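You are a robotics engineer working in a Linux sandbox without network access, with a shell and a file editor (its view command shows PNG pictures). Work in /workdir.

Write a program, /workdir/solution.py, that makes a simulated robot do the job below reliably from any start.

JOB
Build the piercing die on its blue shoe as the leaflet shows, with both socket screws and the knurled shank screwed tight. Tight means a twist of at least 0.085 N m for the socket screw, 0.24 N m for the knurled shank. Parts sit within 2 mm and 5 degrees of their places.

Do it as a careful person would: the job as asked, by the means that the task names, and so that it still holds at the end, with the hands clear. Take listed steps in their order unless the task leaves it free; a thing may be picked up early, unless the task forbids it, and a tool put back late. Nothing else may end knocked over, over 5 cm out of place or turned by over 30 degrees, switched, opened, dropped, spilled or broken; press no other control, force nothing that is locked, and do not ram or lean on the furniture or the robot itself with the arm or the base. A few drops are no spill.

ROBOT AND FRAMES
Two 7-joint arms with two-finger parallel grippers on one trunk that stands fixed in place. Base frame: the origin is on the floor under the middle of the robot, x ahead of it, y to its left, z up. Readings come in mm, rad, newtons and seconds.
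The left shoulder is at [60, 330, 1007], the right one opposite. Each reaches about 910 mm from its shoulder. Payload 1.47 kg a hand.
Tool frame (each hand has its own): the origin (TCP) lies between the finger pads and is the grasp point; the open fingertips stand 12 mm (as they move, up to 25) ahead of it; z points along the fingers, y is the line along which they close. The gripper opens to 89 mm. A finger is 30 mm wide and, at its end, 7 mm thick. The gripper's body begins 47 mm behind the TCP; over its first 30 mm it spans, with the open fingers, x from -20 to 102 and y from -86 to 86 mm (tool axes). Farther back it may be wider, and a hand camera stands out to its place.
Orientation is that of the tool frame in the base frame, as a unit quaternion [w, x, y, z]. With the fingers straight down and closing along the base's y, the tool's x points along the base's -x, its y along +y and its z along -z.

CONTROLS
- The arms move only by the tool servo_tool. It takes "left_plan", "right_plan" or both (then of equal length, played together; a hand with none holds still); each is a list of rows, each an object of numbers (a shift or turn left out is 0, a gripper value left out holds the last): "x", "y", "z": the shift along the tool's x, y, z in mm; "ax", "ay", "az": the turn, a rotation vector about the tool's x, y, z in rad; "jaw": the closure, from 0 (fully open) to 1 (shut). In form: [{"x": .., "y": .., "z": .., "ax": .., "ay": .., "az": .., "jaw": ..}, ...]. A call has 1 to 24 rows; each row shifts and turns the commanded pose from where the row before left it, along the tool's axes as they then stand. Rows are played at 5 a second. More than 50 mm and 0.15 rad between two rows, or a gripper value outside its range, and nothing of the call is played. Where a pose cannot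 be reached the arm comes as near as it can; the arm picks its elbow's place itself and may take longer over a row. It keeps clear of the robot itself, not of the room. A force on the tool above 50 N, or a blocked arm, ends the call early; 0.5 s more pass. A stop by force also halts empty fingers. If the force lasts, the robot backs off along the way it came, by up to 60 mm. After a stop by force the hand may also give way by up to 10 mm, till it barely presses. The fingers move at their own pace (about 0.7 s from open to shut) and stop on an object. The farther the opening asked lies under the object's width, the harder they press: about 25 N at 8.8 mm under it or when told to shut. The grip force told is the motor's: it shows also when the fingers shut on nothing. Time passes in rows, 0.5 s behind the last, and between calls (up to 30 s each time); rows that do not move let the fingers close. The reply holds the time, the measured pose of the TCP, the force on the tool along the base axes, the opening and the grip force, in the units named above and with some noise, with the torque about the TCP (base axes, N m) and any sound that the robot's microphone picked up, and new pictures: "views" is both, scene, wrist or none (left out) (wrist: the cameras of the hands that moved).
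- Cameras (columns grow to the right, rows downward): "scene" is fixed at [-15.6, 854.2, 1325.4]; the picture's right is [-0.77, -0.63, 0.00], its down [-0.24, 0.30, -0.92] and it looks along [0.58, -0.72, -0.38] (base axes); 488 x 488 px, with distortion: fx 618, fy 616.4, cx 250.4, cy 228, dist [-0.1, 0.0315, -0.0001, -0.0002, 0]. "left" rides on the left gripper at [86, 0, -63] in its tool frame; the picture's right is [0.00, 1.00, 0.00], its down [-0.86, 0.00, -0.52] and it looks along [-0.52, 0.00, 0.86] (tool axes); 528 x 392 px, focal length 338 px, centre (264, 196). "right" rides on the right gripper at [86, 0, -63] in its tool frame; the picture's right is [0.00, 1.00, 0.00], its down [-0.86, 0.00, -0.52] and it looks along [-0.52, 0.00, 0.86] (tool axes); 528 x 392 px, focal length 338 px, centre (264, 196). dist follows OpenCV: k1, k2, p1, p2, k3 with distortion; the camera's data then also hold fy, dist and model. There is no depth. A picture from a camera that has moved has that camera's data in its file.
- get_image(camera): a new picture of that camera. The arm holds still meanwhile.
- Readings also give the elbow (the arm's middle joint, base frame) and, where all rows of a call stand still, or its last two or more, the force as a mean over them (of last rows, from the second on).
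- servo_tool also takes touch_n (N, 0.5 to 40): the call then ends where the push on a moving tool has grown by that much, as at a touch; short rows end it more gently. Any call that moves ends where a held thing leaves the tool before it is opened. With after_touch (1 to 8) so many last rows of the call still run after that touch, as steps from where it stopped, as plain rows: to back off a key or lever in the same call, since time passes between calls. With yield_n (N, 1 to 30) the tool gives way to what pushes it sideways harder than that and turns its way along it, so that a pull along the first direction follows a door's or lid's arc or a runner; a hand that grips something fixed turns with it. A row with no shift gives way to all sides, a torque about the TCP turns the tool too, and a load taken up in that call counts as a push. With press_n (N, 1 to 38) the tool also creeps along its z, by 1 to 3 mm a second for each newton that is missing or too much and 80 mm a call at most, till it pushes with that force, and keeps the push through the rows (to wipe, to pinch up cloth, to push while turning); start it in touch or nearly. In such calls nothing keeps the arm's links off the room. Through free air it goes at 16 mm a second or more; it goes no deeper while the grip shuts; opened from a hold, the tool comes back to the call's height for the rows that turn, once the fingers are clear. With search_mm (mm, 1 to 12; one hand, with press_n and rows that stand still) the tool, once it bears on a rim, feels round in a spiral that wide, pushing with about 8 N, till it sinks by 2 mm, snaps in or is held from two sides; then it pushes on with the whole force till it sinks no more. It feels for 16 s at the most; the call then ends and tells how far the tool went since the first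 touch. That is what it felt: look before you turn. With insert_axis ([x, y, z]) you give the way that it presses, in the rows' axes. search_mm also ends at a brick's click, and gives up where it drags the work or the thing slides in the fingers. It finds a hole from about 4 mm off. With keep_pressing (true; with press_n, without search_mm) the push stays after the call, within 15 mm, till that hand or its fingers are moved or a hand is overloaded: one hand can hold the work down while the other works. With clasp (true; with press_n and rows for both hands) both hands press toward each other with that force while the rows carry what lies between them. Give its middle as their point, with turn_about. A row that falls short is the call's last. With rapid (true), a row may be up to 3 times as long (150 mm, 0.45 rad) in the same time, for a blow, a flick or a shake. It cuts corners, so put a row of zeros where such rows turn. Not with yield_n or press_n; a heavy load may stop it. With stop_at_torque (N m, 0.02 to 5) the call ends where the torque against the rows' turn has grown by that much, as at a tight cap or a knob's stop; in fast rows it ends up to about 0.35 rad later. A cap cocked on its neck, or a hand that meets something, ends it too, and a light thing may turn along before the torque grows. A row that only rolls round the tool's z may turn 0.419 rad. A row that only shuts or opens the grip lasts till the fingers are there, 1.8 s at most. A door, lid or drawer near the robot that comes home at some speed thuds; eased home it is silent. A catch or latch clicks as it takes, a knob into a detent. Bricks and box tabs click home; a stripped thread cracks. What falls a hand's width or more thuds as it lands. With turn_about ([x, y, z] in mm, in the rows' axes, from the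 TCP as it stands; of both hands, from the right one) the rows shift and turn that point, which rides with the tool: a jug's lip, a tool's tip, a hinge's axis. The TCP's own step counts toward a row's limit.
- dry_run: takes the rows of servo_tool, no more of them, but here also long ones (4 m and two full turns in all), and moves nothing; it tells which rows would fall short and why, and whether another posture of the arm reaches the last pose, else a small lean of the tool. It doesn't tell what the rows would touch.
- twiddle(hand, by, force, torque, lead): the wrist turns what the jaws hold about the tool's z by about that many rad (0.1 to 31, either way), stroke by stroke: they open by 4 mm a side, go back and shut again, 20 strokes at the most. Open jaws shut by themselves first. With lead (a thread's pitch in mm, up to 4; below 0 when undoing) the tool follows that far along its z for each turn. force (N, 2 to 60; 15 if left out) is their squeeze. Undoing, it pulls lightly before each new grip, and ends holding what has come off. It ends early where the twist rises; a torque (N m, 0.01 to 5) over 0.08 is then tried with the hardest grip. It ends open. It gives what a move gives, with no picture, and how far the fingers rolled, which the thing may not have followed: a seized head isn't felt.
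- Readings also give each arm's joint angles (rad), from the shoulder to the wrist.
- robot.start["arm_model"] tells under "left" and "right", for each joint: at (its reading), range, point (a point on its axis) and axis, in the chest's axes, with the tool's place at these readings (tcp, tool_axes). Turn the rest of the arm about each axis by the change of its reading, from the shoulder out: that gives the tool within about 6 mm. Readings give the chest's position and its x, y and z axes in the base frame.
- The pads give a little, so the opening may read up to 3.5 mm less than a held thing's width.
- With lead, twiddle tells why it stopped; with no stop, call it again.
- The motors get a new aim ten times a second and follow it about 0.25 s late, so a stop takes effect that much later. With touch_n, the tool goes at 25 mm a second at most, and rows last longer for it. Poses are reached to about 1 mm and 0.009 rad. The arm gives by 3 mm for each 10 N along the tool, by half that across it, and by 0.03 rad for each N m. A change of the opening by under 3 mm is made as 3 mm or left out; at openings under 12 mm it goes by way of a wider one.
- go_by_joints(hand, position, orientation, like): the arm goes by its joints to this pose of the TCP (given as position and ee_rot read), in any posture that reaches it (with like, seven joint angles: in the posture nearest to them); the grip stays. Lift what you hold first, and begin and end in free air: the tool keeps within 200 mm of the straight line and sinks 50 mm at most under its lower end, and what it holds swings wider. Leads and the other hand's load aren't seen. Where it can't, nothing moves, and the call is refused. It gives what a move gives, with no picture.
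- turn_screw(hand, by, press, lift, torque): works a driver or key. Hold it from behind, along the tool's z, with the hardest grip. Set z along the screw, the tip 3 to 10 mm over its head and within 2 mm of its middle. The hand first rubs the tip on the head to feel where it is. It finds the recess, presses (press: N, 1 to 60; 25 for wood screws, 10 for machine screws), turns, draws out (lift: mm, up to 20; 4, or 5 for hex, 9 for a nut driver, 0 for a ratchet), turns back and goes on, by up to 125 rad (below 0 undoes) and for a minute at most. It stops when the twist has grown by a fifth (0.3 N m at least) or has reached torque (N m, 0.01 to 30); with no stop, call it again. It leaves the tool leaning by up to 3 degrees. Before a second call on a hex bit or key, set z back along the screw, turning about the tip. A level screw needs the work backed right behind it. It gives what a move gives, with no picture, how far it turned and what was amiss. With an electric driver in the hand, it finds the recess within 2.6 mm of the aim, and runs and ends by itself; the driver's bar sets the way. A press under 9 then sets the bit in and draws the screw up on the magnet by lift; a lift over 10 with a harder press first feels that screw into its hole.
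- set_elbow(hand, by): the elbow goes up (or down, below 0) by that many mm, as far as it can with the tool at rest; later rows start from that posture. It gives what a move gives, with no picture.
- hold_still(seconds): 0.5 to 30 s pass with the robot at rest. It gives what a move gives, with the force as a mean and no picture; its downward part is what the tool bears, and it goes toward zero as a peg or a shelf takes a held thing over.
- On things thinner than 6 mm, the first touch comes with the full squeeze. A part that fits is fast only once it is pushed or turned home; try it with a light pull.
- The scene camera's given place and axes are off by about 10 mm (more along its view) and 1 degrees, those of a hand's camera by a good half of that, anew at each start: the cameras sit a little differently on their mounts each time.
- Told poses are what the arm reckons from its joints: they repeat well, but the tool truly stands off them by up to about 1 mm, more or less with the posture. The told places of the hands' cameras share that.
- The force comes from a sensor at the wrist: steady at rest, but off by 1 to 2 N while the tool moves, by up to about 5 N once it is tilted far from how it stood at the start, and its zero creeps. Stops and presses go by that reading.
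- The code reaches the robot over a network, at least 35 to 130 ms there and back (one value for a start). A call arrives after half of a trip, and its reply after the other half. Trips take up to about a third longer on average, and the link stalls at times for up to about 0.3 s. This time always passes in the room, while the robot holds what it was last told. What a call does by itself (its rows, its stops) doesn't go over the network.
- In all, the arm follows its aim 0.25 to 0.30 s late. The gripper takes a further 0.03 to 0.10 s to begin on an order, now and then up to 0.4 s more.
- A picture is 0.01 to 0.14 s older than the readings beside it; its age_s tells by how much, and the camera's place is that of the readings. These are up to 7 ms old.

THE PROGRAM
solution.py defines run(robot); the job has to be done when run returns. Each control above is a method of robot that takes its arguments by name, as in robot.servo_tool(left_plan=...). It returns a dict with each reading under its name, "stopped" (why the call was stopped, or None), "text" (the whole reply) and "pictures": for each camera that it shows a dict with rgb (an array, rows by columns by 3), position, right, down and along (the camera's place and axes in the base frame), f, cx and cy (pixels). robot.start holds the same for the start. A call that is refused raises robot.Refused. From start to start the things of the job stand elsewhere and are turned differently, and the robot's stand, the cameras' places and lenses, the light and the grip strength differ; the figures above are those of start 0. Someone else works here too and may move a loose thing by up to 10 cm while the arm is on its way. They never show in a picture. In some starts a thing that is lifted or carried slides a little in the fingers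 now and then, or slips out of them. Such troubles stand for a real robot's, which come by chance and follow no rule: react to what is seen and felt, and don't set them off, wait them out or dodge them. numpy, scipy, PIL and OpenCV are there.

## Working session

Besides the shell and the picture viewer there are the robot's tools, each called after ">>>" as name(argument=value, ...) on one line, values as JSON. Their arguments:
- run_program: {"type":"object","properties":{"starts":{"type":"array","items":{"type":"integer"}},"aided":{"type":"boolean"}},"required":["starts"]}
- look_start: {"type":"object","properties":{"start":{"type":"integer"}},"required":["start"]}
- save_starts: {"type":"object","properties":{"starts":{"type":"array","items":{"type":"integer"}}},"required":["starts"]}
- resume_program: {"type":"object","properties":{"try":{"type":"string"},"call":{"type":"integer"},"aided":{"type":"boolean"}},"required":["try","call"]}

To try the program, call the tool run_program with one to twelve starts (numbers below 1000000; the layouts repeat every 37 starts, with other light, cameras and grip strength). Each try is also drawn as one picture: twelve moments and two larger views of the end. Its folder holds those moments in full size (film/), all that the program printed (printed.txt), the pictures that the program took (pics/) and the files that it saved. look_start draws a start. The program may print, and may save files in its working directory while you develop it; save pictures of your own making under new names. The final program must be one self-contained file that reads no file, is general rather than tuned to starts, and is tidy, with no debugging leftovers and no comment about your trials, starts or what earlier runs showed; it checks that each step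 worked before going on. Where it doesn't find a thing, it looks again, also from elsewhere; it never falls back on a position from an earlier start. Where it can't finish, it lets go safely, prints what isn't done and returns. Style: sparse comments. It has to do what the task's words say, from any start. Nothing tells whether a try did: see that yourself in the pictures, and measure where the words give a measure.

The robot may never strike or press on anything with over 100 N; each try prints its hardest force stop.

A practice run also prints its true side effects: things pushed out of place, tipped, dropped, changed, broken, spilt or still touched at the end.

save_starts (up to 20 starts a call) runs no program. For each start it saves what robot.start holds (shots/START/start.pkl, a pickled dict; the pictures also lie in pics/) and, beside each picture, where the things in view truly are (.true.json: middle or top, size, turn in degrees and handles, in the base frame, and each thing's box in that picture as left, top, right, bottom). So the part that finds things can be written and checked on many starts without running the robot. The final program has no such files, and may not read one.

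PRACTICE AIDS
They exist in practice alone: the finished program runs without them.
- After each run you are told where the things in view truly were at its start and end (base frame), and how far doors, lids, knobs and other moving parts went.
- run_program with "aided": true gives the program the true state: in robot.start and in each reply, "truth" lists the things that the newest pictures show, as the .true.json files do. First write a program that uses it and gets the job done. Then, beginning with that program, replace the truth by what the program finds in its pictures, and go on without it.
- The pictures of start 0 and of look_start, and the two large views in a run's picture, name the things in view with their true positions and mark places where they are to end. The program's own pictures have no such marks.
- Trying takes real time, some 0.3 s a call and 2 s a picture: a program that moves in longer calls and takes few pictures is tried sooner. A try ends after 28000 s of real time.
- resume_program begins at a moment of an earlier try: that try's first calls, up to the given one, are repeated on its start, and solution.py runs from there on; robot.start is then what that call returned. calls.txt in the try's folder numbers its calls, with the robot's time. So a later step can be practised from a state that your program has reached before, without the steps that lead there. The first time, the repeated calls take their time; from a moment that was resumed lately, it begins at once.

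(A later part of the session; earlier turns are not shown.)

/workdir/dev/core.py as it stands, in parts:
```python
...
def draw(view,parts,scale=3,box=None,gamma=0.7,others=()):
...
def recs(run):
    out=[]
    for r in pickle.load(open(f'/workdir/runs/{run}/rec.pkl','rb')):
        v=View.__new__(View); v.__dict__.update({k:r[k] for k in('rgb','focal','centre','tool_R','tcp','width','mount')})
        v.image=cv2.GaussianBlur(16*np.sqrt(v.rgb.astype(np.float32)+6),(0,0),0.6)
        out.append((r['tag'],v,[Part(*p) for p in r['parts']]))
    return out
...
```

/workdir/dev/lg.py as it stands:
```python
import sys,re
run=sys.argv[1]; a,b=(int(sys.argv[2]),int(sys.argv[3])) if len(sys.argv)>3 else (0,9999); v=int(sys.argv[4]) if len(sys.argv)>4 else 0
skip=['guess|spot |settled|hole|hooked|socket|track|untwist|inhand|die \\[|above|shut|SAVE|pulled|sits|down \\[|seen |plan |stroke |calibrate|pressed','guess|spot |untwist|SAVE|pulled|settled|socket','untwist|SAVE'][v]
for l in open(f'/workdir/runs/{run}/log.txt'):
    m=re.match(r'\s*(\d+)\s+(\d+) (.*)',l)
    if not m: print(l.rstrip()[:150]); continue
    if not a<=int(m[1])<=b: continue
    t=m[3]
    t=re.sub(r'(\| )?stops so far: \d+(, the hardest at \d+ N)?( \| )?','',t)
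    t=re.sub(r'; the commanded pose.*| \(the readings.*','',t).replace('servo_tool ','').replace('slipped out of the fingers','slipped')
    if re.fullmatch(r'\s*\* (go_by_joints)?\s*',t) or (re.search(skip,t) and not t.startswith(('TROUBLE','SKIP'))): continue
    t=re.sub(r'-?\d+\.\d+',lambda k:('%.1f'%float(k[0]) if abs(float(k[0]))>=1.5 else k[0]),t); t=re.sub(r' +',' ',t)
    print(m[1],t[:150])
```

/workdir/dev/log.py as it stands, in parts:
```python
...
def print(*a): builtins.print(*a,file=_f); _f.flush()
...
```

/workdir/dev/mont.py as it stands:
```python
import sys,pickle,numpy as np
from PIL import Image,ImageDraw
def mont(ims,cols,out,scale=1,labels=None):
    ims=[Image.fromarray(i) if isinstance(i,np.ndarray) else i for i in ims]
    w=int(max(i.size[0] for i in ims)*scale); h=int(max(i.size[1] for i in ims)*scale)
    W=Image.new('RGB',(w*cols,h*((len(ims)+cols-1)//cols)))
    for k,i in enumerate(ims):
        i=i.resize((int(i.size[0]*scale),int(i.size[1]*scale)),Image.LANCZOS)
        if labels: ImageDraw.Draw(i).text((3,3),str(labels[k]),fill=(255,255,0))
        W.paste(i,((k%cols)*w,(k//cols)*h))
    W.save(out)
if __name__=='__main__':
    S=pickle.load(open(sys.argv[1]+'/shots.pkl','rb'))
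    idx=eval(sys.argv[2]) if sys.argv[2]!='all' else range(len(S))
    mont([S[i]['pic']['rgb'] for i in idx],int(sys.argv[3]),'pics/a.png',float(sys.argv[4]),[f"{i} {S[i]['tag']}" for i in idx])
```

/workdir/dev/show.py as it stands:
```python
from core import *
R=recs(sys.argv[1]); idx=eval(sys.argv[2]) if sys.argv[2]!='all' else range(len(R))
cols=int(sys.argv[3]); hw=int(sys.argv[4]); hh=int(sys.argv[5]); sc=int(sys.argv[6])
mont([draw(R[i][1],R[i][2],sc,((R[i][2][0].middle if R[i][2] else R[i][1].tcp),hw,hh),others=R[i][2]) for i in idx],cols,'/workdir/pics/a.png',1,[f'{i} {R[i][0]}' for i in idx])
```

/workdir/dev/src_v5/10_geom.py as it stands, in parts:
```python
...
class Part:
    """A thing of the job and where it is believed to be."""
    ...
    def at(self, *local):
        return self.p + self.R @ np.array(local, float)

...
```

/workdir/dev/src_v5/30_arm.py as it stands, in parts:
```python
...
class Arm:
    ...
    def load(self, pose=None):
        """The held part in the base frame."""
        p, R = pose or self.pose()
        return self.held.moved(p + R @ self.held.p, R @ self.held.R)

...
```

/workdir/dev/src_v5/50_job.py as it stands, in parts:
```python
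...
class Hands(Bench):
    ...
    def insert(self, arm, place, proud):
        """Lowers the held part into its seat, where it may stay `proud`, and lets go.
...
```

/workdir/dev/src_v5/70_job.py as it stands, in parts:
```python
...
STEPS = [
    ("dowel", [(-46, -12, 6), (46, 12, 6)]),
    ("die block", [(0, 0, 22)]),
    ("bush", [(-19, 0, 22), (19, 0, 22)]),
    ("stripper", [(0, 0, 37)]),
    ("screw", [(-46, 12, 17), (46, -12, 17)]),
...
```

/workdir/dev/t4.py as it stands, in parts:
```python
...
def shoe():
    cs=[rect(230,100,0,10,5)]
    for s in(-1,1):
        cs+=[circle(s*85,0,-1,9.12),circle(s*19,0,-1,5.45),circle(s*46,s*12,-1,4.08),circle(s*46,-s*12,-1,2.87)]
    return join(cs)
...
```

```bash
cd /workdir/dev; ls ../runs | tail -12; for s in 49 50 51 52; do echo "== $s"; python3 lg.py $(basename $(ls -d ../runs/019_*$s*)) 0 9999 2 | grep -E "above|down \[|search|sits|TROUBLE|pressed|wiggled|straight|inhand|die \[|plan " | cut -c1-130 | awk '{printf "%s\n",$0}' | grep -vE "^$" | wc -l; done; python3 lg.py $(basename $(ls -d ../runs/019_*51*)) 295 460 2 | cut -c1-170
```

```text
016_start6
016_start7
017_start10
017_start11
017_start8
017_start9
018_start0
018_start1
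019_start49
019_start50
019_start51
019_start52
== 49
64
== 50
129
== 51
141
== 52
181
295 pulled True [ 0.15 0.67 -0.3 ] [-0.8 1.1 4.2] 
299  socket [0. 0. 0.] 0.0 
299  guess punch plate [779.4 284.2 744.6] [0. 0. 1.] 1.8 0.91 
299  guess punch plate [779.3 284.2 745.4] [-0.01 -0. 1. ] 1.7 0.9 
299  guess punch plate [779.4 284.2 744.6] [0. 0. 1.] 1.44 0.91 
299  guess punch plate [779.3 284.2 745.4] [-0.01 -0. 1. ] 1.28 0.9 
299 spot punch plate #66
299 spot punch plate #67
299 spot punch plate #68
299 found punch plate [779.4 284.2 744.6] [0. 0. 1.] -78.3 T[] 
299 plan punch plate left 32 -78 0.7 10.4 10.5 
300 seen punch plate [-0.18 -0.15 0. ] 0.01 score 0.8 #69
303 shut 46.0 28.0 [-0.6 0.2 2.5] [ 0.16 -0.01 1.03] 
305 inhand [-0.35 0. 0.82] 0.24 0.79 #70
305 die [-1.5 1.46 -2.5] -0.17 score 0.85 #71
310 above [ 0.68 0.02 37.1] entry 34.0 early 0.0 merit 12.0 
311 down [-0.42 -1.8 29.1] [-0.1 -2.2 -4.9] 
312  * the left tool went since the first touch: [-0.7, -5.4, -16.0] | stopped in row 2 (left hand): it sank and bears again, or is held from two sides
312 search [-0.77 -6.1 13.2] [-0.1 0.8 -3.4] 
314 inhand [-0.48 0. 0.08] 5.0 0.75 #72
314 die [ 0.42 0.09 -0.49] -0.04 score 0.8 #73
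319 above [-0.3 -0.08 37.9] entry 34.0 early 0.0 merit 12.0 
320 down [-0.49 -1.7 28.1] [ 0.3 -2.5 -4.7] 
321  * the left tool went since the first touch: [2.0, -2.7, -11.7] | stopped in row 2 (left hand): it sank and bears again, or is held from two sides
321 search [ 0.93 -3.5 16.2] [-0.6 -0.7 -3.8] 
322 TROUBLE the punch plate does not go in 
331  socket [0. 0. 0.] 0.0 
331  guess punch plate [560.3 419.7 744.6 ] [0. 0. 1.] 1.8 0.89 
331  guess punch plate [560.4 419.7 745.1] [ 0. -0. 1.] 1.6 0.88 
331  guess punch plate [560.3 419.7 744.6 ] [0. 0. 1.] 1.41 0.89 
331  guess punch plate [560.4 419.7 745.1] [ 0. -0. 1.] 1.26 0.88 
331 spot punch plate #74
331 spot punch plate #75
331 spot punch plate #76
331 found punch plate [560.3 419.7 744.6 ] [0. 0. 1.] -89.9 T[] 
331 plan punch plate left 32 90 0.7 10.3 10.5 
332 seen punch plate [0.04 0.08 0. ] -0.02 score 0.83 #77
335 shut 46.0 27.5 [-1.9 -0.3 0.9] [ 0.28 -0.04 1.23] 
339 inhand [-0.76 -0. 0.92] 0.63 0.75 #78
339 die [-1.25 0.56 -4.4] 0.09 score 0.67 #79
343 above [-0.18 -0.09 39.4] entry 34.0 early 0.0 merit 12.0 
344 down [-0.11 -0.22 39.4] [ 0.3 0.1 -2.9] 
345  * the left tool went since the first touch: [0.3, -3.8, -33.7] | stopped in row 2 (left hand): it sank and bears again, or is held from two sides
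345 search [ 0.15 -4.3 5.6] [ 0.3 -0.2 -3.8] 
347 inhand [-0.18 0. -4.8 ] 0.26 0.76 #80
347 die [ 1.33 0.91 -0.23] -0.14 score 0.96 #81
349 above [ 0.07 -0.16 36.9] entry 34.0 early 0.0 merit 12.0 
350 down [ 0.27 -0.27 34.5] [ 0.1 -0.3 -4.5] 
351  * the left tool went since the first touch: [0.2, -5.5, -33.9] | stopped in row 2 (left hand): it sank and bears again, or is held from two sides
351 search [ 0.25 -5.0 0.48] [ 0. 0.7 -4.5] 
354 sits [0.18 0.1 0.56] 0.56 T[] #82
357  guess rest [869.2 69.6 746.1 ] [0. 0. 1.] 1.27 0.75 
357  guess rest [869.3 69.4 746.9] [0.02 0.01 1. ] 1.11 0.73 
357 spot rest #83
357 spot rest #84
357 spot rest #85
357 found rest [869.2 69.6 746.1 ] [0. 0. 1.] -171.2 T[] 
357 rest [-2.2 0.08 0. ] -2 
357 plan punch right 12 5 0.0 11.0 9.7 
359 seen punch [ 0.33 -0.43 0. ] 0.0 score 0.81 #86
362 shut 13.6 28.1 [-1. 0.6 -0.5] [ 0.04 0.31 -0.2 ] 
364 inhand [-1.11 0. -0.57] 1.5 0.75 #87
364 die [ 0.29 -1.9 -0.11] -0.08 score 0.53 #88
364 die [ 0.27 -3.9 -0.2 ] -0.1 score 0.78 #89
368 above [-0.14 0.47 40.6] entry 38.0 early 10.0 merit 11.0 
369 down [ 0.96 -0.23 31.3] [-1. -0.4 -0.4] 
370  * the right tool went since the first touch: [-0.9, 2.5, -0.1] 
370 search [-0.01 2.2 9.8] [-0.7 -2.4 6.6] 
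373 pressed [-2.4 0.73 5.1] [-0.5 -0.1 -0.4] 
374  * the right tool went since the first touch: [-1.1, -2.1, -0.3] 
374 wiggled [-2.8 -0.97 4.6] [-1.2 -0.5 7.4] 
378 straightened T[] 
380 pressed [0.95 0.32 4.9 ] [-0.1 -0.4 0.1] 
381  * the right tool went since the first touch: [-2.9, -1.4, -5.0] | stopped in row 2 (right hand): it sank and bears again, or is held from two sides
381 wiggled [-1.25 -0.88 -0.6 ] [-0.3 -0.6 1.1] 
383 sits [0.03 0.06 0.36] 0.78 T[] #90
383 plan punch right 12 5 0.0 11.0 9.7 
384 seen punch [ 0.84 -0.68 0. ] 0.0 score 0.85 #91
387 shut 13.6 28.5 [-0.2 -0.3 -0.2] [ 0.34 -0.23 0.2 ] 
389 inhand [-0.68 -0. 0.25] 0.94 0.65 #92
389 die [ 0.75 0.38 -0.02] -0.1 score 0.71 #93
393 above [ 0.04 -0.46 41.4] entry 38.0 early 10.3 merit 11.0 
394 down [ 0.34 -0.46 10.4] [ 0.2 -0.2 -0.6] 
397 pressed [0.19 0.54 0.18] [-1.3 -0.5 4.5] 
399 sits [ 0.1 -0.56 -1.21] 0.78 T[] #94
399 plan backing plate right 26 66 0.7 8.1 10.4 
400 seen backing plate [0.05 0.7 0. ] 0.16 score 0.73 #95
403 shut 46.0 27.5 [-2.3 0.2 2.7] [-0.2 -0.04 0.95] 
405 inhand [-0.74 -0. 0.71] 0.29 0.71 #96
405 die [-0.68 0.06 -0.47] 0.24 score 0.77 #97
407 above [-0.16 0.18 27.3] entry 24.0 early 0.0 merit 11.9 
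408 down [0.38 0.14 0.41] [-0.9 -0.6 2.4] 
411 sits [ 0.4 -0.06 0.4 ] 0.87 T[] #98
411 plan shank right 25 30 0.0 10.9 10.9 
412 seen shank [0.8 0.67 0. ] 0.0 score 0.6 #99
415 shut 24.8 27.4 [ 0.5 -0.2 -0.4] [-0.57 -0.17 0.27] 
417 inhand [ 0.71 -0. 0.61] -0.69 0.66 #100
417 die [-0.15 -0.33 -0.28] -0.05 score 0.75 #101
418 above [ 0.37 -0.08 17.8] entry 15.0 early 0.0 merit 12.4 
419 down [1.7 0.17 7.0] [ 0.4 -0.5 -2. ] 
422 sits [ 0.94 -0.29 4.4 ] 0.44 T[] #102
422 strokes right 75.0 7 
423 die [ 0.2 -0.14 -0.42] -0.03 score 0.68 #103
426 stroke 24.4 [ 1.2 -1.4 -0.4] 150 0.0 0.32 False T[] 
428 stroke 24.8 [-0.1 -1.6 -0.1] 150 0.4 0.32 False T[] 
430 stroke 24.8 [-0.3 0.1 -0.4] 150 0.8 0.32 False T[] 
432 stroke 24.4 [-0.9 -0.4 -0.4] 150 1.2 0.32 False T[] 
434 stroke 24.8 [-0.9 -0.7 0. ] 150 1.7 0.32 False T[] 
436 stroke 24.8 [-0.9 -0.5 -0.2] 150 2.1 0.32 False T[] 
438 stroke 24.4 [-0.9 -0.6 -0.7] 150 2.5 0.32 False T[] 
440 stroke 24.8 [-0.4 -0.1 -0.4] 150 2.9 0.32 False T[] 
442 stroke 24.8 [-0.6 0.3 -1.8] 150 3.3 0.32 False T[] 
444 stroke 24.8 [-0.6 0.6 0. ] 99 3.7 0.32 True T[] 
446 stroke 24.4 [-0.4 -0.4 0. ] 4 4.0 0.32 True T[] 
448 stroke 24.4 [-0.9 -1.4 0.4] 6 4.0 0.32 True T[] 
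451 end real 4923.7 cpu 77.8 
```

```bash
cd /workdir/dev; for s in 50 52; do echo "== $s"; python3 lg.py 019_start$s 0 9999 2 | awk '/plan punch (left|right)/{f=1} f' | grep -vE "guess|spot |stroke|SAVE|socket|plan |shut|seen " | cut -c1-135 | head -75; done
```

```text
== 50
323 inhand [-0.54 0. 0.25] 0.79 0.58 #71
323 die [-0.05 -0.25 -0.17] 0.23 score 0.79 #72
324 above [ 0.36 -0.24 41.0] entry 38.0 early 10.7 merit 11.1 
325 down [ 0.45 -0.03 11.1] [-0.4 0.9 -0.1] 
328 pressed [1.6 0.29 4.3] [-0.7 0.2 0.7] 
329  * the right tool went since the first touch: [0.9, -1.8, -0.1] 
329 wiggled [ 3.0 -1.11 4.4] [-1.6 2. 8. ] 
333 straightened T[] 
335 pressed [0.77 0.99 4.2] [-0.8 0.3 0.4] 
336  * the right tool went since the first touch: [0.5, -2.1, 0.0] 
336 wiggled [ 2.2 -1.01 4.2] [-2.8 0.8 8.1] 
340 straightened T[] 
342 pressed [0.42 1.09 4.4] [-0.7 0.3 0.6] 
343  * the right tool went since the first touch: [-2.5, -1.0, -0.4] 
343 wiggled [-1.28 0.19 4.2] [-2.3 1.8 8.2] 
347 straightened T[] 
349 pressed [0.55 0.3 4.2] [-0.7 0.7 1.1] 
350  * the right tool went since the first touch: [-0.1, 0.6, 0.0] 
350 wiggled [1.35 1.1 4.2] [-1.7 -1.1 8.1] 
350 TROUBLE the punch does not go home 
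356 found punch [708.5 -30.8 802.1 ] [0. 0. 1.] -89.9 T[] 
362 inhand [-0.14 -0. -0.27] 0.18 0.5 #77
362 die [ 0.75 0.48 -0.38] -0.13 score 0.58 #78
364 above [ 0.12 0.06 41.6] entry 38.0 early 9.8 merit 11.2 
365 down [ 0.62 -0.34 10.3] [-0.6 0. 0. ] 
368 pressed [ 0.5 -0.04 -0.53] [-1.4 -1.2 4.6] 
370 sits [ 0.13 -0. -0.14] 0.83 T[] #79
376 inhand [-0.09 0. -0.03] 0.74 0.61 #81
376 die [ 2.1 0.11 -0.11] -0.41 score 0.47 #82
376 die [-0.47 -0.01 -0.64] 0.16 score 0.59 #83
381 above [ 0.88 0.57 26.6] entry 24.0 early 0.0 merit 11.9 
382 down [1.9 0.95 3.9] [-2.3 -1.1 -2.6] 
383  * the right tool went since the first touch: [0.3, -0.6, -0.4] 
383 search [2.2 0.21 3.4] [-3.3 -2.1 3.2] 
385 inhand [ 0.14 -0. 0.09] -1.6 0.73 #84
385 die [-0.32 0.02 0.61] 0.08 score 0.92 #85
390 above [-0.25 0.39 27.3] entry 24.0 early 0.0 merit 11.9 
391 down [0.65 0.49 4.3] [-1.2 -0.9 -2.5] 
392  * the right tool went since the first touch: [-4.5, 1.3, -4.6] 
392 search [-2.6 1.6 -0.42] [3.1 1.9 3.2] 
395 sits [-1.2 0.5 -1.5] 0.57 T[] #86
401 inhand [ 0.58 0. -0.01] -0.61 0.65 #88
401 die [-0.87 1.2 -0.17] 0.38 score 0.56 #89
403 above [ 0.07 0.03 17.7] entry 15.0 early 0.0 merit 12.4 
404 down [ 1.32 -0.18 6.4] [-0.8 -0.3 -2. ] 
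407 sits [ 0.76 -0.66 4.2] 0.48 T[] #90
408 die [-0.86 -0.38 -0.84] -0.07 score 0.57 #91
434 end real 4814.7 cpu 65.1 
== 52
305 inhand [-0.19 -0. 0.11] 0.29 0.53 #75
305 die [-0.38 1.32 0.77] -0.24 score 0.84 #76
309 above [ 0.25 0.16 41.9] entry 38.0 early 9.4 merit 11.2 
310 down [ 2.0 0.2 32.1] [-0.3 0.1 -0.2] 
311  * the right tool went since the first touch: [3.4, 1.8, -7.0] 
311 search [ 5.6 2.8 24.8 ] [1.5 2.2 5.5] 
313 inhand [-0.82 0. 4.7] 1.22 0.34 #77
313 die [-0.69 -0.08 1.47] 0.17 score 0.7 #78
315 above [ 0.12 0.4 40.4] entry 38.0 early 9.4 merit 11.2 
316 down [ 3.9 0.93 29.8 ] [0.4 0.8 0.3] 
317  * the right tool went since the first touch: [17.1, 2.1, -19.6] | stopped in row 2 (right hand): it sank and bears again, or is he
317 search [22.4 4.2 9.3 ] [0.3 0.8 0.8] 
320 pressed [0.58 0.49 8.2 ] [-0.6 0.9 0.6] 
321  * the right tool went since the first touch: [2.0, -1.0, -0.1] 
321 wiggled [ 3.1 -0.71 7.9 ] [-2.3 1.4 8.4] 
325 straightened T[] 
327 pressed [ 0.38 -0.91 7.3] [-0.6 0.5 0.6] 
328  * the right tool went since the first touch: [-3.9, 1.3, -7.6] | stopped in row 2 (right hand): it sank and bears again, or is hel
328 wiggled [-3.6 0.69 -0.29] [-0.6 0.4 0.3] 
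330 sits [-0.11 0.01 0.14] 0.35 T[] #79
336 inhand [-0.08 0. -0.36] 0.1 0.6 #81
336 die [ 0.89 -0.05 0.04] -0.23 score 0.43 #82
337 above [ 0.21 0.13 40.5] entry 38.0 early 9.6 merit 11.2 
338 down [ 1.11 0.38 32.1] [ 1.1 0.9 -0.5] 
339  * the right tool went since the first touch: [4.3, 0.3, -8.5] | stopped in row 2 (right hand): it sank and bears again, or is held
339 search [ 6.6 2.0 23.3] [-1.3 0.6 0.9] 
341 inhand [1.9 0. 5.1] -2.8 0.25 #83
341 die [0.05 0.22 0.25] -0.23 score 0.77 #84
342 above [ 0.21 -0.23 41.0] entry 38.0 early 9.6 merit 11.2 
343 down [ 1.34 0.53 30.4] [-0.3 0.7 0.2] 
344  * the right tool went since the first touch: [0.6, 0.2, -21.1] | stopped in row 2 (right hand): it sank and bears again, or is hel
344 search [-0.49 0.53 9.1 ] [-1. 0.6 0.8] 
347 pressed [2.5 0.63 5.9] [0.2 0.9 0.2] 
348  * the right tool went since the first touch: [2.7, 3.0, -2.3] 
348 wiggled [5.7 4.0 3.4] [-1.9 -0.3 9.9] 
352 straightened T[] 
354 pressed [1.14 2.4 4.8] [-0.5 0.7 0.6] 
355  * the right tool went since the first touch: [-0.2, 0.2, -0.4] 
355 wiggled [1.34 2.9 4.3] [1.3 0.1 8.3] 
359 straightened T[] 
361 pressed [ 1.6 -0.46 -1.09] [1.4 0. 4.5] 
363 sits [ 0.11 0.07 -1.32] 0.56 T[] #85
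369 inhand [ 0.15 -0. -0.09] -0.63 0.71 #87
369 die [-0.09 0.05 -0.13] 0.19 score 0.9 #88
371 above [ 0.41 -0.1 27.2] entry 24.0 early 0.0 merit 11.9 
372 down [ 0.23 0.42 13.8] [-0.7 0.3 -2.8] 
373  * the right tool went since the first touch: [-0.3, 0.6, -0.2] 
373 search [ 0.29 0.48 13.5] [ 0.1 -2. 2.7] 
375 inhand [0.05 0. 0.07] -0.5 0.73 #89
375 die [ 1.12 0.31 -3.0] -0.06 score 0.68 #90
377 above [ 0.44 -0.08 26.8] entry 24.0 early 0.0 merit 11.9 
378 down [ 0.85 -0.08 9.2] [-1.7 -0.5 -1.9] 
379  * the right tool went since the first touch: [-1.3, -4.4, -0.3] 
379 search [-0.43 -4.0 8.9] [0.2 4.1 1.8] 
380 TROUBLE the backing plate does not go in 
387 found backing plate [ 559.9 -521.4 743.9] [0. 0. 1.] -90.5 T[] 
394 inhand [-0.12 0. 0.57] 0.33 0.71 #95
394 die [-0.3 0.01 -3.6] -0.04 score 0.93 #96
397 above [-0.43 0.01 26.9] entry 24.0 early 0.0 merit 11.9 
398 down [ 0.7 0.45 24.4] [-0.6 0.3 -3.3] 
399  * the right tool went since the first touch: [0.7, -1.7, -14.6] | stopped in row 2 (right hand): it sank and bears again, or is he
399 search [ 1. -1.5 9.9] [-1.3 0. -2.1] 
401 inhand [ 0.25 -0. -0.01] -2.8 0.48 #97
401 die [-0.95 0.1 -0.4 ] 0.72 score 0.82 #98
404 above [-0.33 0. 26.8] entry 24.0 early 0.0 merit 11.9 
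405 down [ 0.24 -0.94 10.0] [-0.9 -0.6 -5.2] 
406  * the right tool went since the first touch: [0.3, -4.2, -0.5] 
406 search [ 1.03 -4.6 9.5] [-2.6 2.7 4. ] 
407 TROUBLE the backing plate does not go in 
414 found backing plate [ 560.9 -520.2 743.9] [0. 0. 1.] -90.4 T[] 
421 inhand [0.24 0. 0.39] -1.6 0.69 #103
421 die [ 0.77 0.05 -2.5] -0.51 score 0.91 #104
423 above [-0.04 -0.44 27.6] entry 24.0 early 0.0 merit 11.9 
424 down [ 0.75 0.28 24. ] [ 0. 0.3 -3. ] 
425  * the right tool went since the first touch: [-0.9, -2.1, -14.7] | stopped in row 2 (right hand): it sank and bears again, or is h
```

```bash
cd /workdir/dev; for s in 49 50 51 52; do echo "== $s"; python3 lg.py 019_start$s 0 9999 2 | awk '/ plan /{k=$3" "$4} /above \[/{a=$0; sub(/.*above /,"",a); sub(/ merit.*/,"",a)} /down \[/{d=$0; sub(/.*down /,"",d); sub(/\].*/,"]",d); printf "\n%s %s | %s | %s", $1,k,a,d} / search \[/{d=$0; sub(/.*search /,"",d); sub(/\].*/,"]",d); printf " S%s",d}' | cut -c1-140; echo; done; ls ../runs/019_start50 ../start0
```

```text
== 49

44 dowel left | [-0.85 -0. 18.5] entry 16.0 early 0.0 | [ 0.65 -0. 0.24]
57 dowel left | [ 0.35 0.28 19.2] entry 16.0 early 0.0 | [0.47 0.08 1.03]
72 die block | [ 0.16 -0.08 31.2] entry 29.0 early 0.0 | [ 0.29 0.7 -0.38]
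87 bush left | [ 0.86 0.23 17.5] entry 15.0 early 9.0 | [ 0.68 -0.82 14.1] S[-0.07 0.93 8.7 ]
102 bush right | [-0.21 0.31 18.3] entry 15.0 early 9.3 | [-0.11 0.31 9.4]
117 stripper right | [ 0.14 0.28 16.3] entry 14.0 early 0.0 | [ 0.19 -0.21 0.18]
129 screw right | [-0.28 -0.32 34.7] entry 32.0 early 5.7 | [-0.58 -0.02 5.9]
141 screw right | [-0.28 0.28 34.6] entry 32.0 early 5.0 | [ 1.7 1.23 31.3] S[ 0.68 1.22 23.4]
146 screw right | [ 0.38 0.14 34.7] entry 32.0 early 7.6 | [ 4.3 1.8 24.7] S[22.3 6.0 8.2]

== 50

41 dowel left | [-0. 0.06 18.8] entry 16.0 early 0.0 | [0.4 0.04 0.37]
52 dowel left | [-0.23 -0.2 18.8] entry 16.0 early 0.0 | [ 0.88 0.08 -0.2 ]
64 die block | [ 0.24 0.13 31.0] entry 29.0 early 0.0 | [ 0.56 0.67 -1.18]
79 bush left | [ 0.45 -0.78 18.0] entry 15.0 early 9.5 | [ 0.47 -0.42 14.0] S[-1.1 -0.53 9.9]
94 bush right | [-0.15 0.27 17.7] entry 15.0 early 9.0 | [-0.35 0.17 8.3]
110 stripper right | [-0.96 -0.08 17.1] entry 14.0 early 0.0 | [-0.16 -0.25 -0.41]
121 screw right | [ 0.34 -0.01 34.0] entry 32.0 early 5.8 | [0.84 0.39 5.1]
134 screw right | [-0.22 -0.25 34.9 ] entry 32.0 early 3.8 | [0.28 0.06 3.3]
247 pillar left | [ 0.21 0.25 18.8] entry 16.0 early 0.0 | [0.89 0.04 0.16]
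261 pillar left | [ 0.05 -0.57 19.0] entry 16.0 early 0.0 | [0.34 0.06 0.26]
275 spring left | [ 0.6 0.13 87.0] entry 84.0 early 0.0 | [ 1.23 -0.25 -1.3 ]
286 spring left | [ 0.17 -0.09 87.1] entry 84.0 early 0.0 | [ 0.67 -0.79 0.51]
310 punch plate | [-0.03 -0. 37.5] entry 34.0 early 0.0 | [ 0.41 -0.13 1.07]
325 punch right | [ 0.36 -0.24 41.0] entry 38.0 early 10.7 | [ 0.45 -0.03 11.1]
365 punch right | [ 0.12 0.06 41.6] entry 38.0 early 9.8 | [ 0.62 -0.34 10.3]
382 backing plate | [ 0.88 0.57 26.6] entry 24.0 early 0.0 | [1.9 0.95 3.9] S[2.2 0.21 3.4]
391 backing plate | [-0.25 0.39 27.3] entry 24.0 early 0.0 | [0.65 0.49 4.3] S[-2.6 1.6 -0.42]
404 shank right | [ 0.07 0.03 17.7] entry 15.0 early 0.0 | [ 1.32 -0.18 6.4]

== 51

41 dowel left | [ 0.07 0.34 18.8] entry 16.0 early 0.0 | [ 0.27 -0.26 12.7] S[ 0.07 -0.47 -0.97]
54 dowel left | [-0.03 -0.4 19.0] entry 16.0 early 0.0 | [ 0.5 -0.52 -0.06]
67 die block | [ 0.23 0.15 32.1] entry 29.0 early 0.0 | [ 0.51 0.25 -0.58]
79 bush left | [ 0.02 -0.04 18.1] entry 15.0 early 9.5 | [ 0.38 -0.27 9.7]
96 bush right | [-0.4 0.45 17.9] entry 15.0 early 8.5 | [-0.2 0.25 8.7]
109 stripper right | [-0.26 -0.24 16.2] entry 14.0 early 0.0 | [0.61 0.59 4.1 ] S[0.93 1.28 3.5]
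117 stripper right | [ 0.69 -0.13 17.1] entry 14.0 early 0.0 | [0.51 0.1 0.3 ]
128 screw right | [-0.24 0.25 35.4 ] entry 32.0 early 5.2 | [ 0.27 -0.86 6. ]
139 screw right | [ 0.1 -0.31 35.0] entry 32.0 early 5.7 | [ 0.41 -0.59 5.8]
237 pillar left | [-0.34 -0.29 18.9] entry 16.0 early 0.0 | [ 0.36 -0.19 -0.38]
248 pillar left | [-0.19 -0.13 20.0] entry 16.0 early 0.0 | [ 0.21 -0.33 0.17]
259 spring left | [ 0.4 -0.04 86.8] entry 84.0 early 0.0 | [ 0.6 -0.77 -1.37]
276 spring right | [ 0.95 -0.45 86.6] entry 84.0 early 0.0 | [-0.37 -1.18 -2. ]
311 punch plate | [ 0.68 0.02 37.1] entry 34.0 early 0.0 | [-0.42 -1.8 29.1] S[-0.77 -6.1 13.2]
320 punch plate | [-0.3 -0.08 37.9] entry 34.0 early 0.0 | [-0.49 -1.7 28.1] S[ 0.93 -3.5 16.2]
344 punch plate | [-0.18 -0.09 39.4] entry 34.0 early 0.0 | [-0.11 -0.22 39.4] S[ 0.15 -4.3 5.6]
350 punch plate | [ 0.07 -0.16 36.9] entry 34.0 early 0.0 | [ 0.27 -0.27 34.5] S[ 0.25 -5.0 0.48]
369 punch right | [-0.14 0.47 40.6] entry 38.0 early 10.0 | [ 0.96 -0.23 31.3] S[-0.01 2.2 9.8]
394 punch right | [ 0.04 -0.46 41.4] entry 38.0 early 10.3 | [ 0.34 -0.46 10.4]
408 backing plate | [-0.16 0.18 27.3] entry 24.0 early 0.0 | [0.38 0.14 0.41]
419 shank right | [ 0.37 -0.08 17.8] entry 15.0 early 0.0 | [1.7 0.17 7.0]

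== 52

52 dowel left | [ 0.46 -0.74 18.9] entry 16.0 early 0.0 | [ 0.74 -0.24 -0.15]
64 dowel left | [-0.13 0.35 19.1] entry 16.0 early 0.0 | [ 0.11 -1.4 14.0] S[ 0.82 -1.6 0.46]
76 die block | [ 0.08 0.34 32.9] entry 29.0 early 0.0 | [ 0.64 -0.54 -0.59]
87 bush left | [ 0.05 0.38 18.3] entry 15.0 early 8.8 | [ 0.25 -0.12 9.0]
103 bush right | [-0.31 0.12 17.7] entry 15.0 early 10.2 | [-0.41 0.32 9.9]
119 stripper right | [-0.03 0.65 16.2] entry 14.0 early 0.0 | [0.8 0.32 0.25]
131 screw right | [ 0.35 0.1 35.0] entry 32.0 early 5.9 | [ 0.25 -0. 6.0]
142 screw right | [-0. -0.01 34.8] entry 32.0 early 5.7 | [ 0.4 -0.6 5.8]
234 pillar left | [ 0.2 0.16 18.3] entry 16.0 early 0.0 | [ 0.6 -0.04 -1.14]
248 pillar left | [-0.49 -0.1 19.1] entry 16.0 early 0.0 | [ 0. -0.54 -1.05]
259 spring left | [ 0.07 -0.38 86.6 ] entry 84.0 early 0.0 | [ 1.15 -0.23 -1.8]
270 spring left | [ 0.36 -0.12 86.8 ] entry 84.0 early 0.0 | [ 0.93 -0.8 -1.36]
292 punch plate | [-0.05 0.29 36.9] entry 34.0 early 0.0 | [0.36 0.3 0.58]
310 punch right | [ 0.25 0.16 41.9] entry 38.0 early 9.4 | [ 2.0 0.2 32.1] S[ 5.6 2.8 24.8 ]
316 punch right | [ 0.12 0.4 40.4] entry 38.0 early 9.4 | [ 3.9 0.93 29.8 ] S[22.4 4.2 9.3 ]
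338 punch right | [ 0.21 0.13 40.5] entry 38.0 early 9.6 | [ 1.11 0.38 32.1] S[ 6.6 2.0 23.3]
343 punch right | [ 0.21 -0.23 41.0] entry 38.0 early 9.6 | [ 1.34 0.53 30.4] S[-0.49 0.53 9.1 ]
372 backing plate | [ 0.41 -0.1 27.2] entry 24.0 early 0.0 | [ 0.23 0.42 13.8] S[ 0.29 0.48 13.5]
378 backing plate | [ 0.44 -0.08 26.8] entry 24.0 early 0.0 | [ 0.85 -0.08 9.2] S[-0.43 -4.0 8.9]
398 backing plate | [-0.43 0.01 26.9] entry 24.0 early 0.0 | [ 0.7 0.45 24.4] S[ 1. -1.5 9.9]
405 backing plate | [-0.33 0. 26.8] entry 24.0 early 0.0 | [ 0.24 -0.94 10.0] S[ 1.03 -4.6 9.5]
424 backing plate | [-0.04 -0.44 27.6] entry 24.0 early 0.0 | [ 0.75 0.28 24. ] S[-0.21 -1.7 9.3 ]
433 backing plate | [-0.53 0.07 26.7] entry 24.0 early 0.0 | [ 0.72 -0.3 11.3] S[-1.6 -5.9 9.6]
456 backing plate | [-0.38 0.31 26.7] entry 24.0 early 0.0 | [ 0.46 -0.37 9.4] S[-2.1 -0.78 9.3]
463 backing plate | [ 0.43 -0.12 27.8 ] entry 24.0 early 0.0 | [1.46 0.02 9.7] S[ 2.6 -4.5 9.3]
482 backing plate | [ 0.38 0.13 27.2] entry 24.0 early 0.0 | [ 0.88 -0.07 24.5] S[ 1.6 -1.7 9.3]
490 backing plate | [ 0.04 -0.39 27.4] entry 24.0 early 0.0 | [ 1.02 -0.57 11.5] S[-1.5 -6.0 10.2]

../runs/019_start50:
calls.txt
film
film.png
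log.txt
pics
printed.txt
rec.pkl
saves.pkl
solution.py

../start0:
pics
```

```bash
cd /workdir; ls shots/0 shots/0/pics; python3 -c "
import json,glob
f=glob.glob('shots/0/pics/*scene*.true.json')[0]
d=json.load(open(f))
t=d['things'] if isinstance(d,dict) else d
for x in t[:40]: print({k:v for k,v in x.items() if k not in ('box',)})
" | cut -c1-220 | head -14; grep SAVE runs/019_start50/log.txt | cut -c1-30 | tr '\n' ';'; echo; grep SAVE runs/019_start51/log.txt | cut -c1-30 | tr '\n' ';'; echo;  grep SAVE runs/019_start52/log.txt | cut -c1-30 | tr '\n' ';'; echo; grep SAVE runs/019_start49/log.txt | cut -c1-30 | tr '\n' ';'; cd dev; python3 show.py 019_start50 "[71,73,74,75,77,79]" 3 75 75 3
```

```text
shots/0:
pics
start.pkl

shots/0/pics:
000_left.json
000_left.png
000_left.true.json
000_right.json
000_right.png
000_right.true.json
000_scene.json
000_scene.png
000_scene.true.json
{'name': 'die block', 'centre': [599.0, 185.0, 747.0], 'size': [116.0, 48.0, 15.0], 'yaw': -87.0, 'tilt': 0, 'foot_top_z': [740.0, 755.0]}
{'name': 'stripper bridge', 'centre': [587.0, -290.0, 746.0], 'size': [116.0, 48.0, 12.0], 'yaw': -79.0, 'tilt': 0, 'foot_top_z': [740.0, 752.0]}
{'name': 'punch plate', 'centre': [878.0, 71.0, 758.0], 'size': [210.0, 46.0, 10.0], 'yaw': -90.0, 'tilt': 0, 'foot_top_z': [753.0, 763.0]}
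{'name': 'backing plate', 'centre': [829.0, -161.0, 757.0], 'size': [210.0, 46.0, 8.0], 'yaw': -83.0, 'tilt': 0, 'foot_top_z': [753.0, 761.0]}
{'name': 'guide pillar', 'centre': [751.0, 244.0, 796.0], 'size': [18.0, 18.0, 100.0], 'yaw': -82.0, 'tilt': 0, 'foot_top_z': [746.0, 846.0]}
{'name': 'die spring', 'centre': [524.0, -46.0, 765.0], 'size': [26.0, 26.0, 50.0], 'yaw': -101.0, 'tilt': 0, 'foot_top_z': [740.0, 790.0]}
{'name': 'steel dowel', 'centre': [691.0, 241.0, 768.0], 'size': [8.0, 8.0, 45.0], 'yaw': -82.0, 'tilt': 0, 'foot_top_z': [746.0, 791.0]}
{'name': 'die bush', 'centre': [693.0, 96.0, 747.0], 'size': [16.0, 16.0, 15.0], 'yaw': -115.0, 'tilt': 0, 'foot_top_z': [740.0, 755.0]}
{'name': 'piercing punch', 'centre': [689.0, -233.0, 765.0], 'size': [14.0, 14.0, 38.0], 'yaw': -91.0, 'tilt': 0, 'foot_top_z': [746.0, 784.0]}
{'name': 'guide pillar', 'centre': [762.0, 164.0, 796.0], 'size': [18.0, 18.0, 100.0], 'yaw': -82.0, 'tilt': 0, 'foot_top_z': [746.0, 846.0]}
{'name': 'die spring', 'centre': [631.0, -176.0, 765.0], 'size': [26.0, 26.0, 50.0], 'yaw': -86.0, 'tilt': 0, 'foot_top_z': [740.0, 790.0]}
{'name': 'steel dowel', 'centre': [697.0, 196.0, 768.0], 'size': [8.0, 8.0, 45.0], 'yaw': -82.0, 'tilt': 0, 'foot_top_z': [746.0, 791.0]}
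{'name': 'die bush', 'centre': [598.0, -32.0, 747.0], 'size': [16.0, 16.0, 15.0], 'yaw': -113.0, 'tilt': 0, 'foot_top_z': [740.0, 755.0]}
{'name': 'piercing punch', 'centre': [688.0, -278.0, 765.0], 'size': [14.0, 14.0, 38.0], 'yaw': -91.0, 'tilt': 0, 'foot_top_z': [746.0, 784.0]}
  32   132 SAVE 32 0 joints [ ;  44   158 SAVE 44 1 joints [ ;  55   178 SAVE 55 2 joints [ ;  67   206 SAVE 67 3 joints [ ;  85   246 SAVE 85 4 joints [ ;  99   276 SAVE 99 5 joints [ ; 113   302 SAVE 113 6 joints [; 124   325 SAVE 124 7 joints [; 233   615 SAVE 233 8 joints [; 250   648 SAVE 250 9 joints [; 264   673 SAVE 264 10 joints ; 278   700 SAVE 278 11 joints ; 289   723 SAVE 289 12 joints ; 316   791 SAVE 316 13 joints ; 356   933 SAVE 356 14 joints ; 370   958 SAVE 370 15 joints ; 395  1034 SAVE 395 16 joints ;
  32   126 SAVE 32 0 joints [ ;  45   158 SAVE 45 1 joints [ ;  57   180 SAVE 57 2 joints [ ;  70   207 SAVE 70 3 joints [ ;  84   235 SAVE 84 4 joints [ ; 101   265 SAVE 101 5 joints [; 120   312 SAVE 120 6 joints [; 131   334 SAVE 131 7 joints [; 227   600 SAVE 227 8 joints [; 240   627 SAVE 240 9 joints [; 251   650 SAVE 251 10 joints ; 262   672 SAVE 262 11 joints ; 279   704 SAVE 279 12 joints ; 357   910 SAVE 357 13 joints ; 383   994 SAVE 383 14 joints ; 399  1022 SAVE 399 15 joints ; 411  1047 SAVE 411 16 joints ;
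  40   145 SAVE 40 0 joints [ ;  55   171 SAVE 55 1 joints [ ;  68   200 SAVE 68 2 joints [ ;  79   225 SAVE 79 3 joints [ ;  92   250 SAVE 92 4 joints [ ; 108   280 SAVE 108 5 joints [; 122   305 SAVE 122 6 joints [; 134   328 SAVE 134 7 joints [; 225   576 SAVE 225 8 joints [; 237   602 SAVE 237 9 joints [; 251   625 SAVE 251 10 joints ; 262   648 SAVE 262 11 joints ; 273   670 SAVE 273 12 joints ; 298   735 SAVE 298 13 joints ; 330   837 SAVE 330 14 joints ; 363   947 SAVE 363 15 joints ;
  32   123 SAVE 32 0 joints [ ;  47   151 SAVE 47 1 joints [ ;  60   175 SAVE 60 2 joints [ ;  75   205 SAVE 75 3 joints [ ;  93   239 SAVE 93 4 joints [ ; 107   266 SAVE 107 5 joints [; 120   289 SAVE 120 6 joints [; 132   312 SAVE 132 7 joints [;
```

View /workdir/pics/a.png

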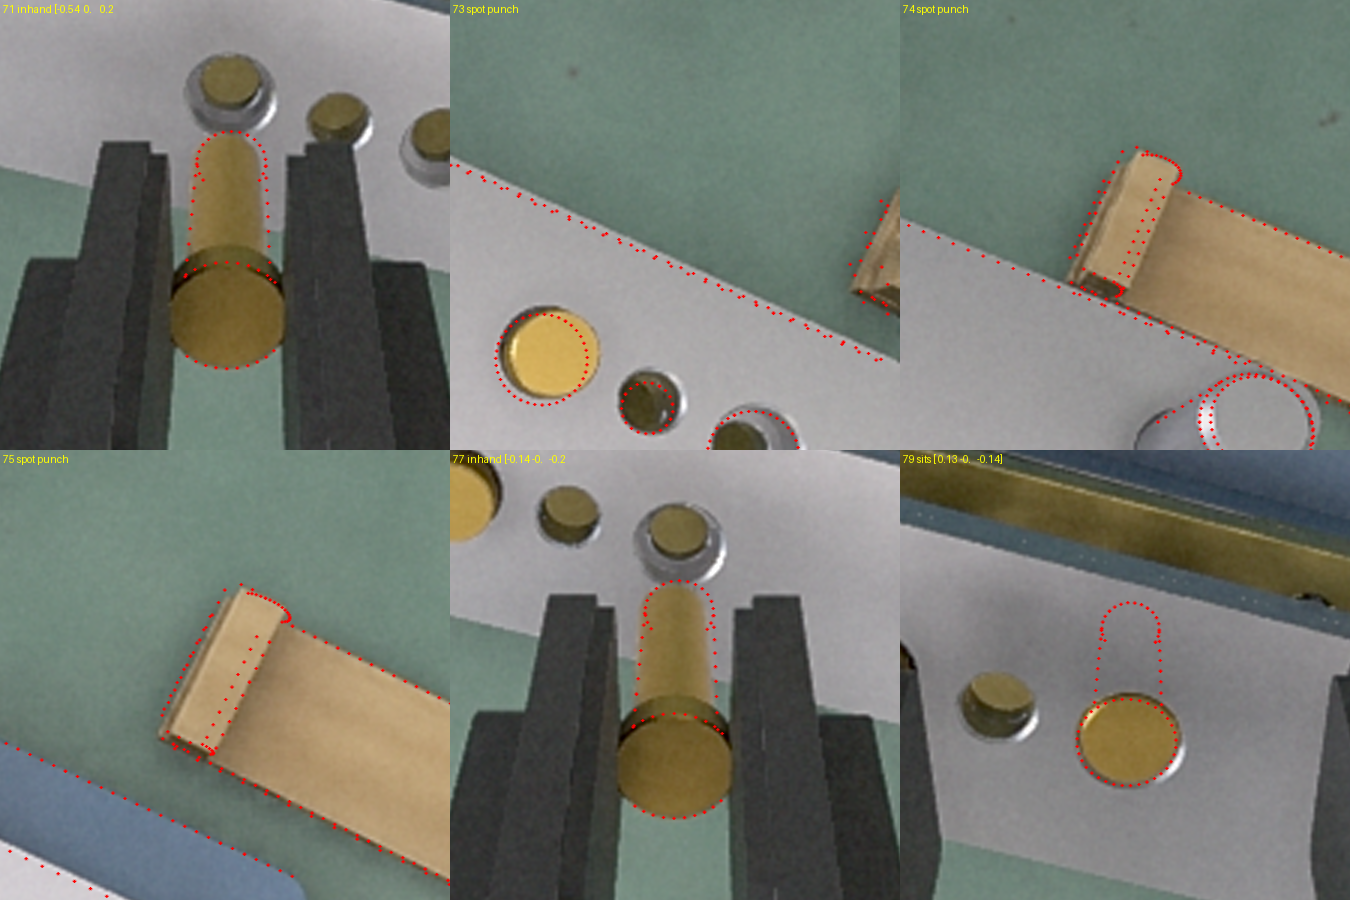

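```bash
cd /workdir/dev; cat > /tmp/s1.py <<'E'
import sys; sys.path.insert(0,'/workdir/dev')
from core import *
R=recs('019_start51')
ims=[]
for i in (71,73,79,81):
    v=R[i][1]; shoe=R[i][2][0]; plate=R[i-1][2][0]
    built=[Part(k,shoe.at(*l),shoe.R) for k,ss in STEPS[:7] for l in ss]
    allp=[shoe,plate]+built
    ims.append(draw(v,allp,2,None,others=allp)[:560,230:830])
mont(ims,2,'/workdir/pics/a.png',1,['71','73','79','81'])
E
python3 /tmp/s1.py
```

```text
(no output)
```

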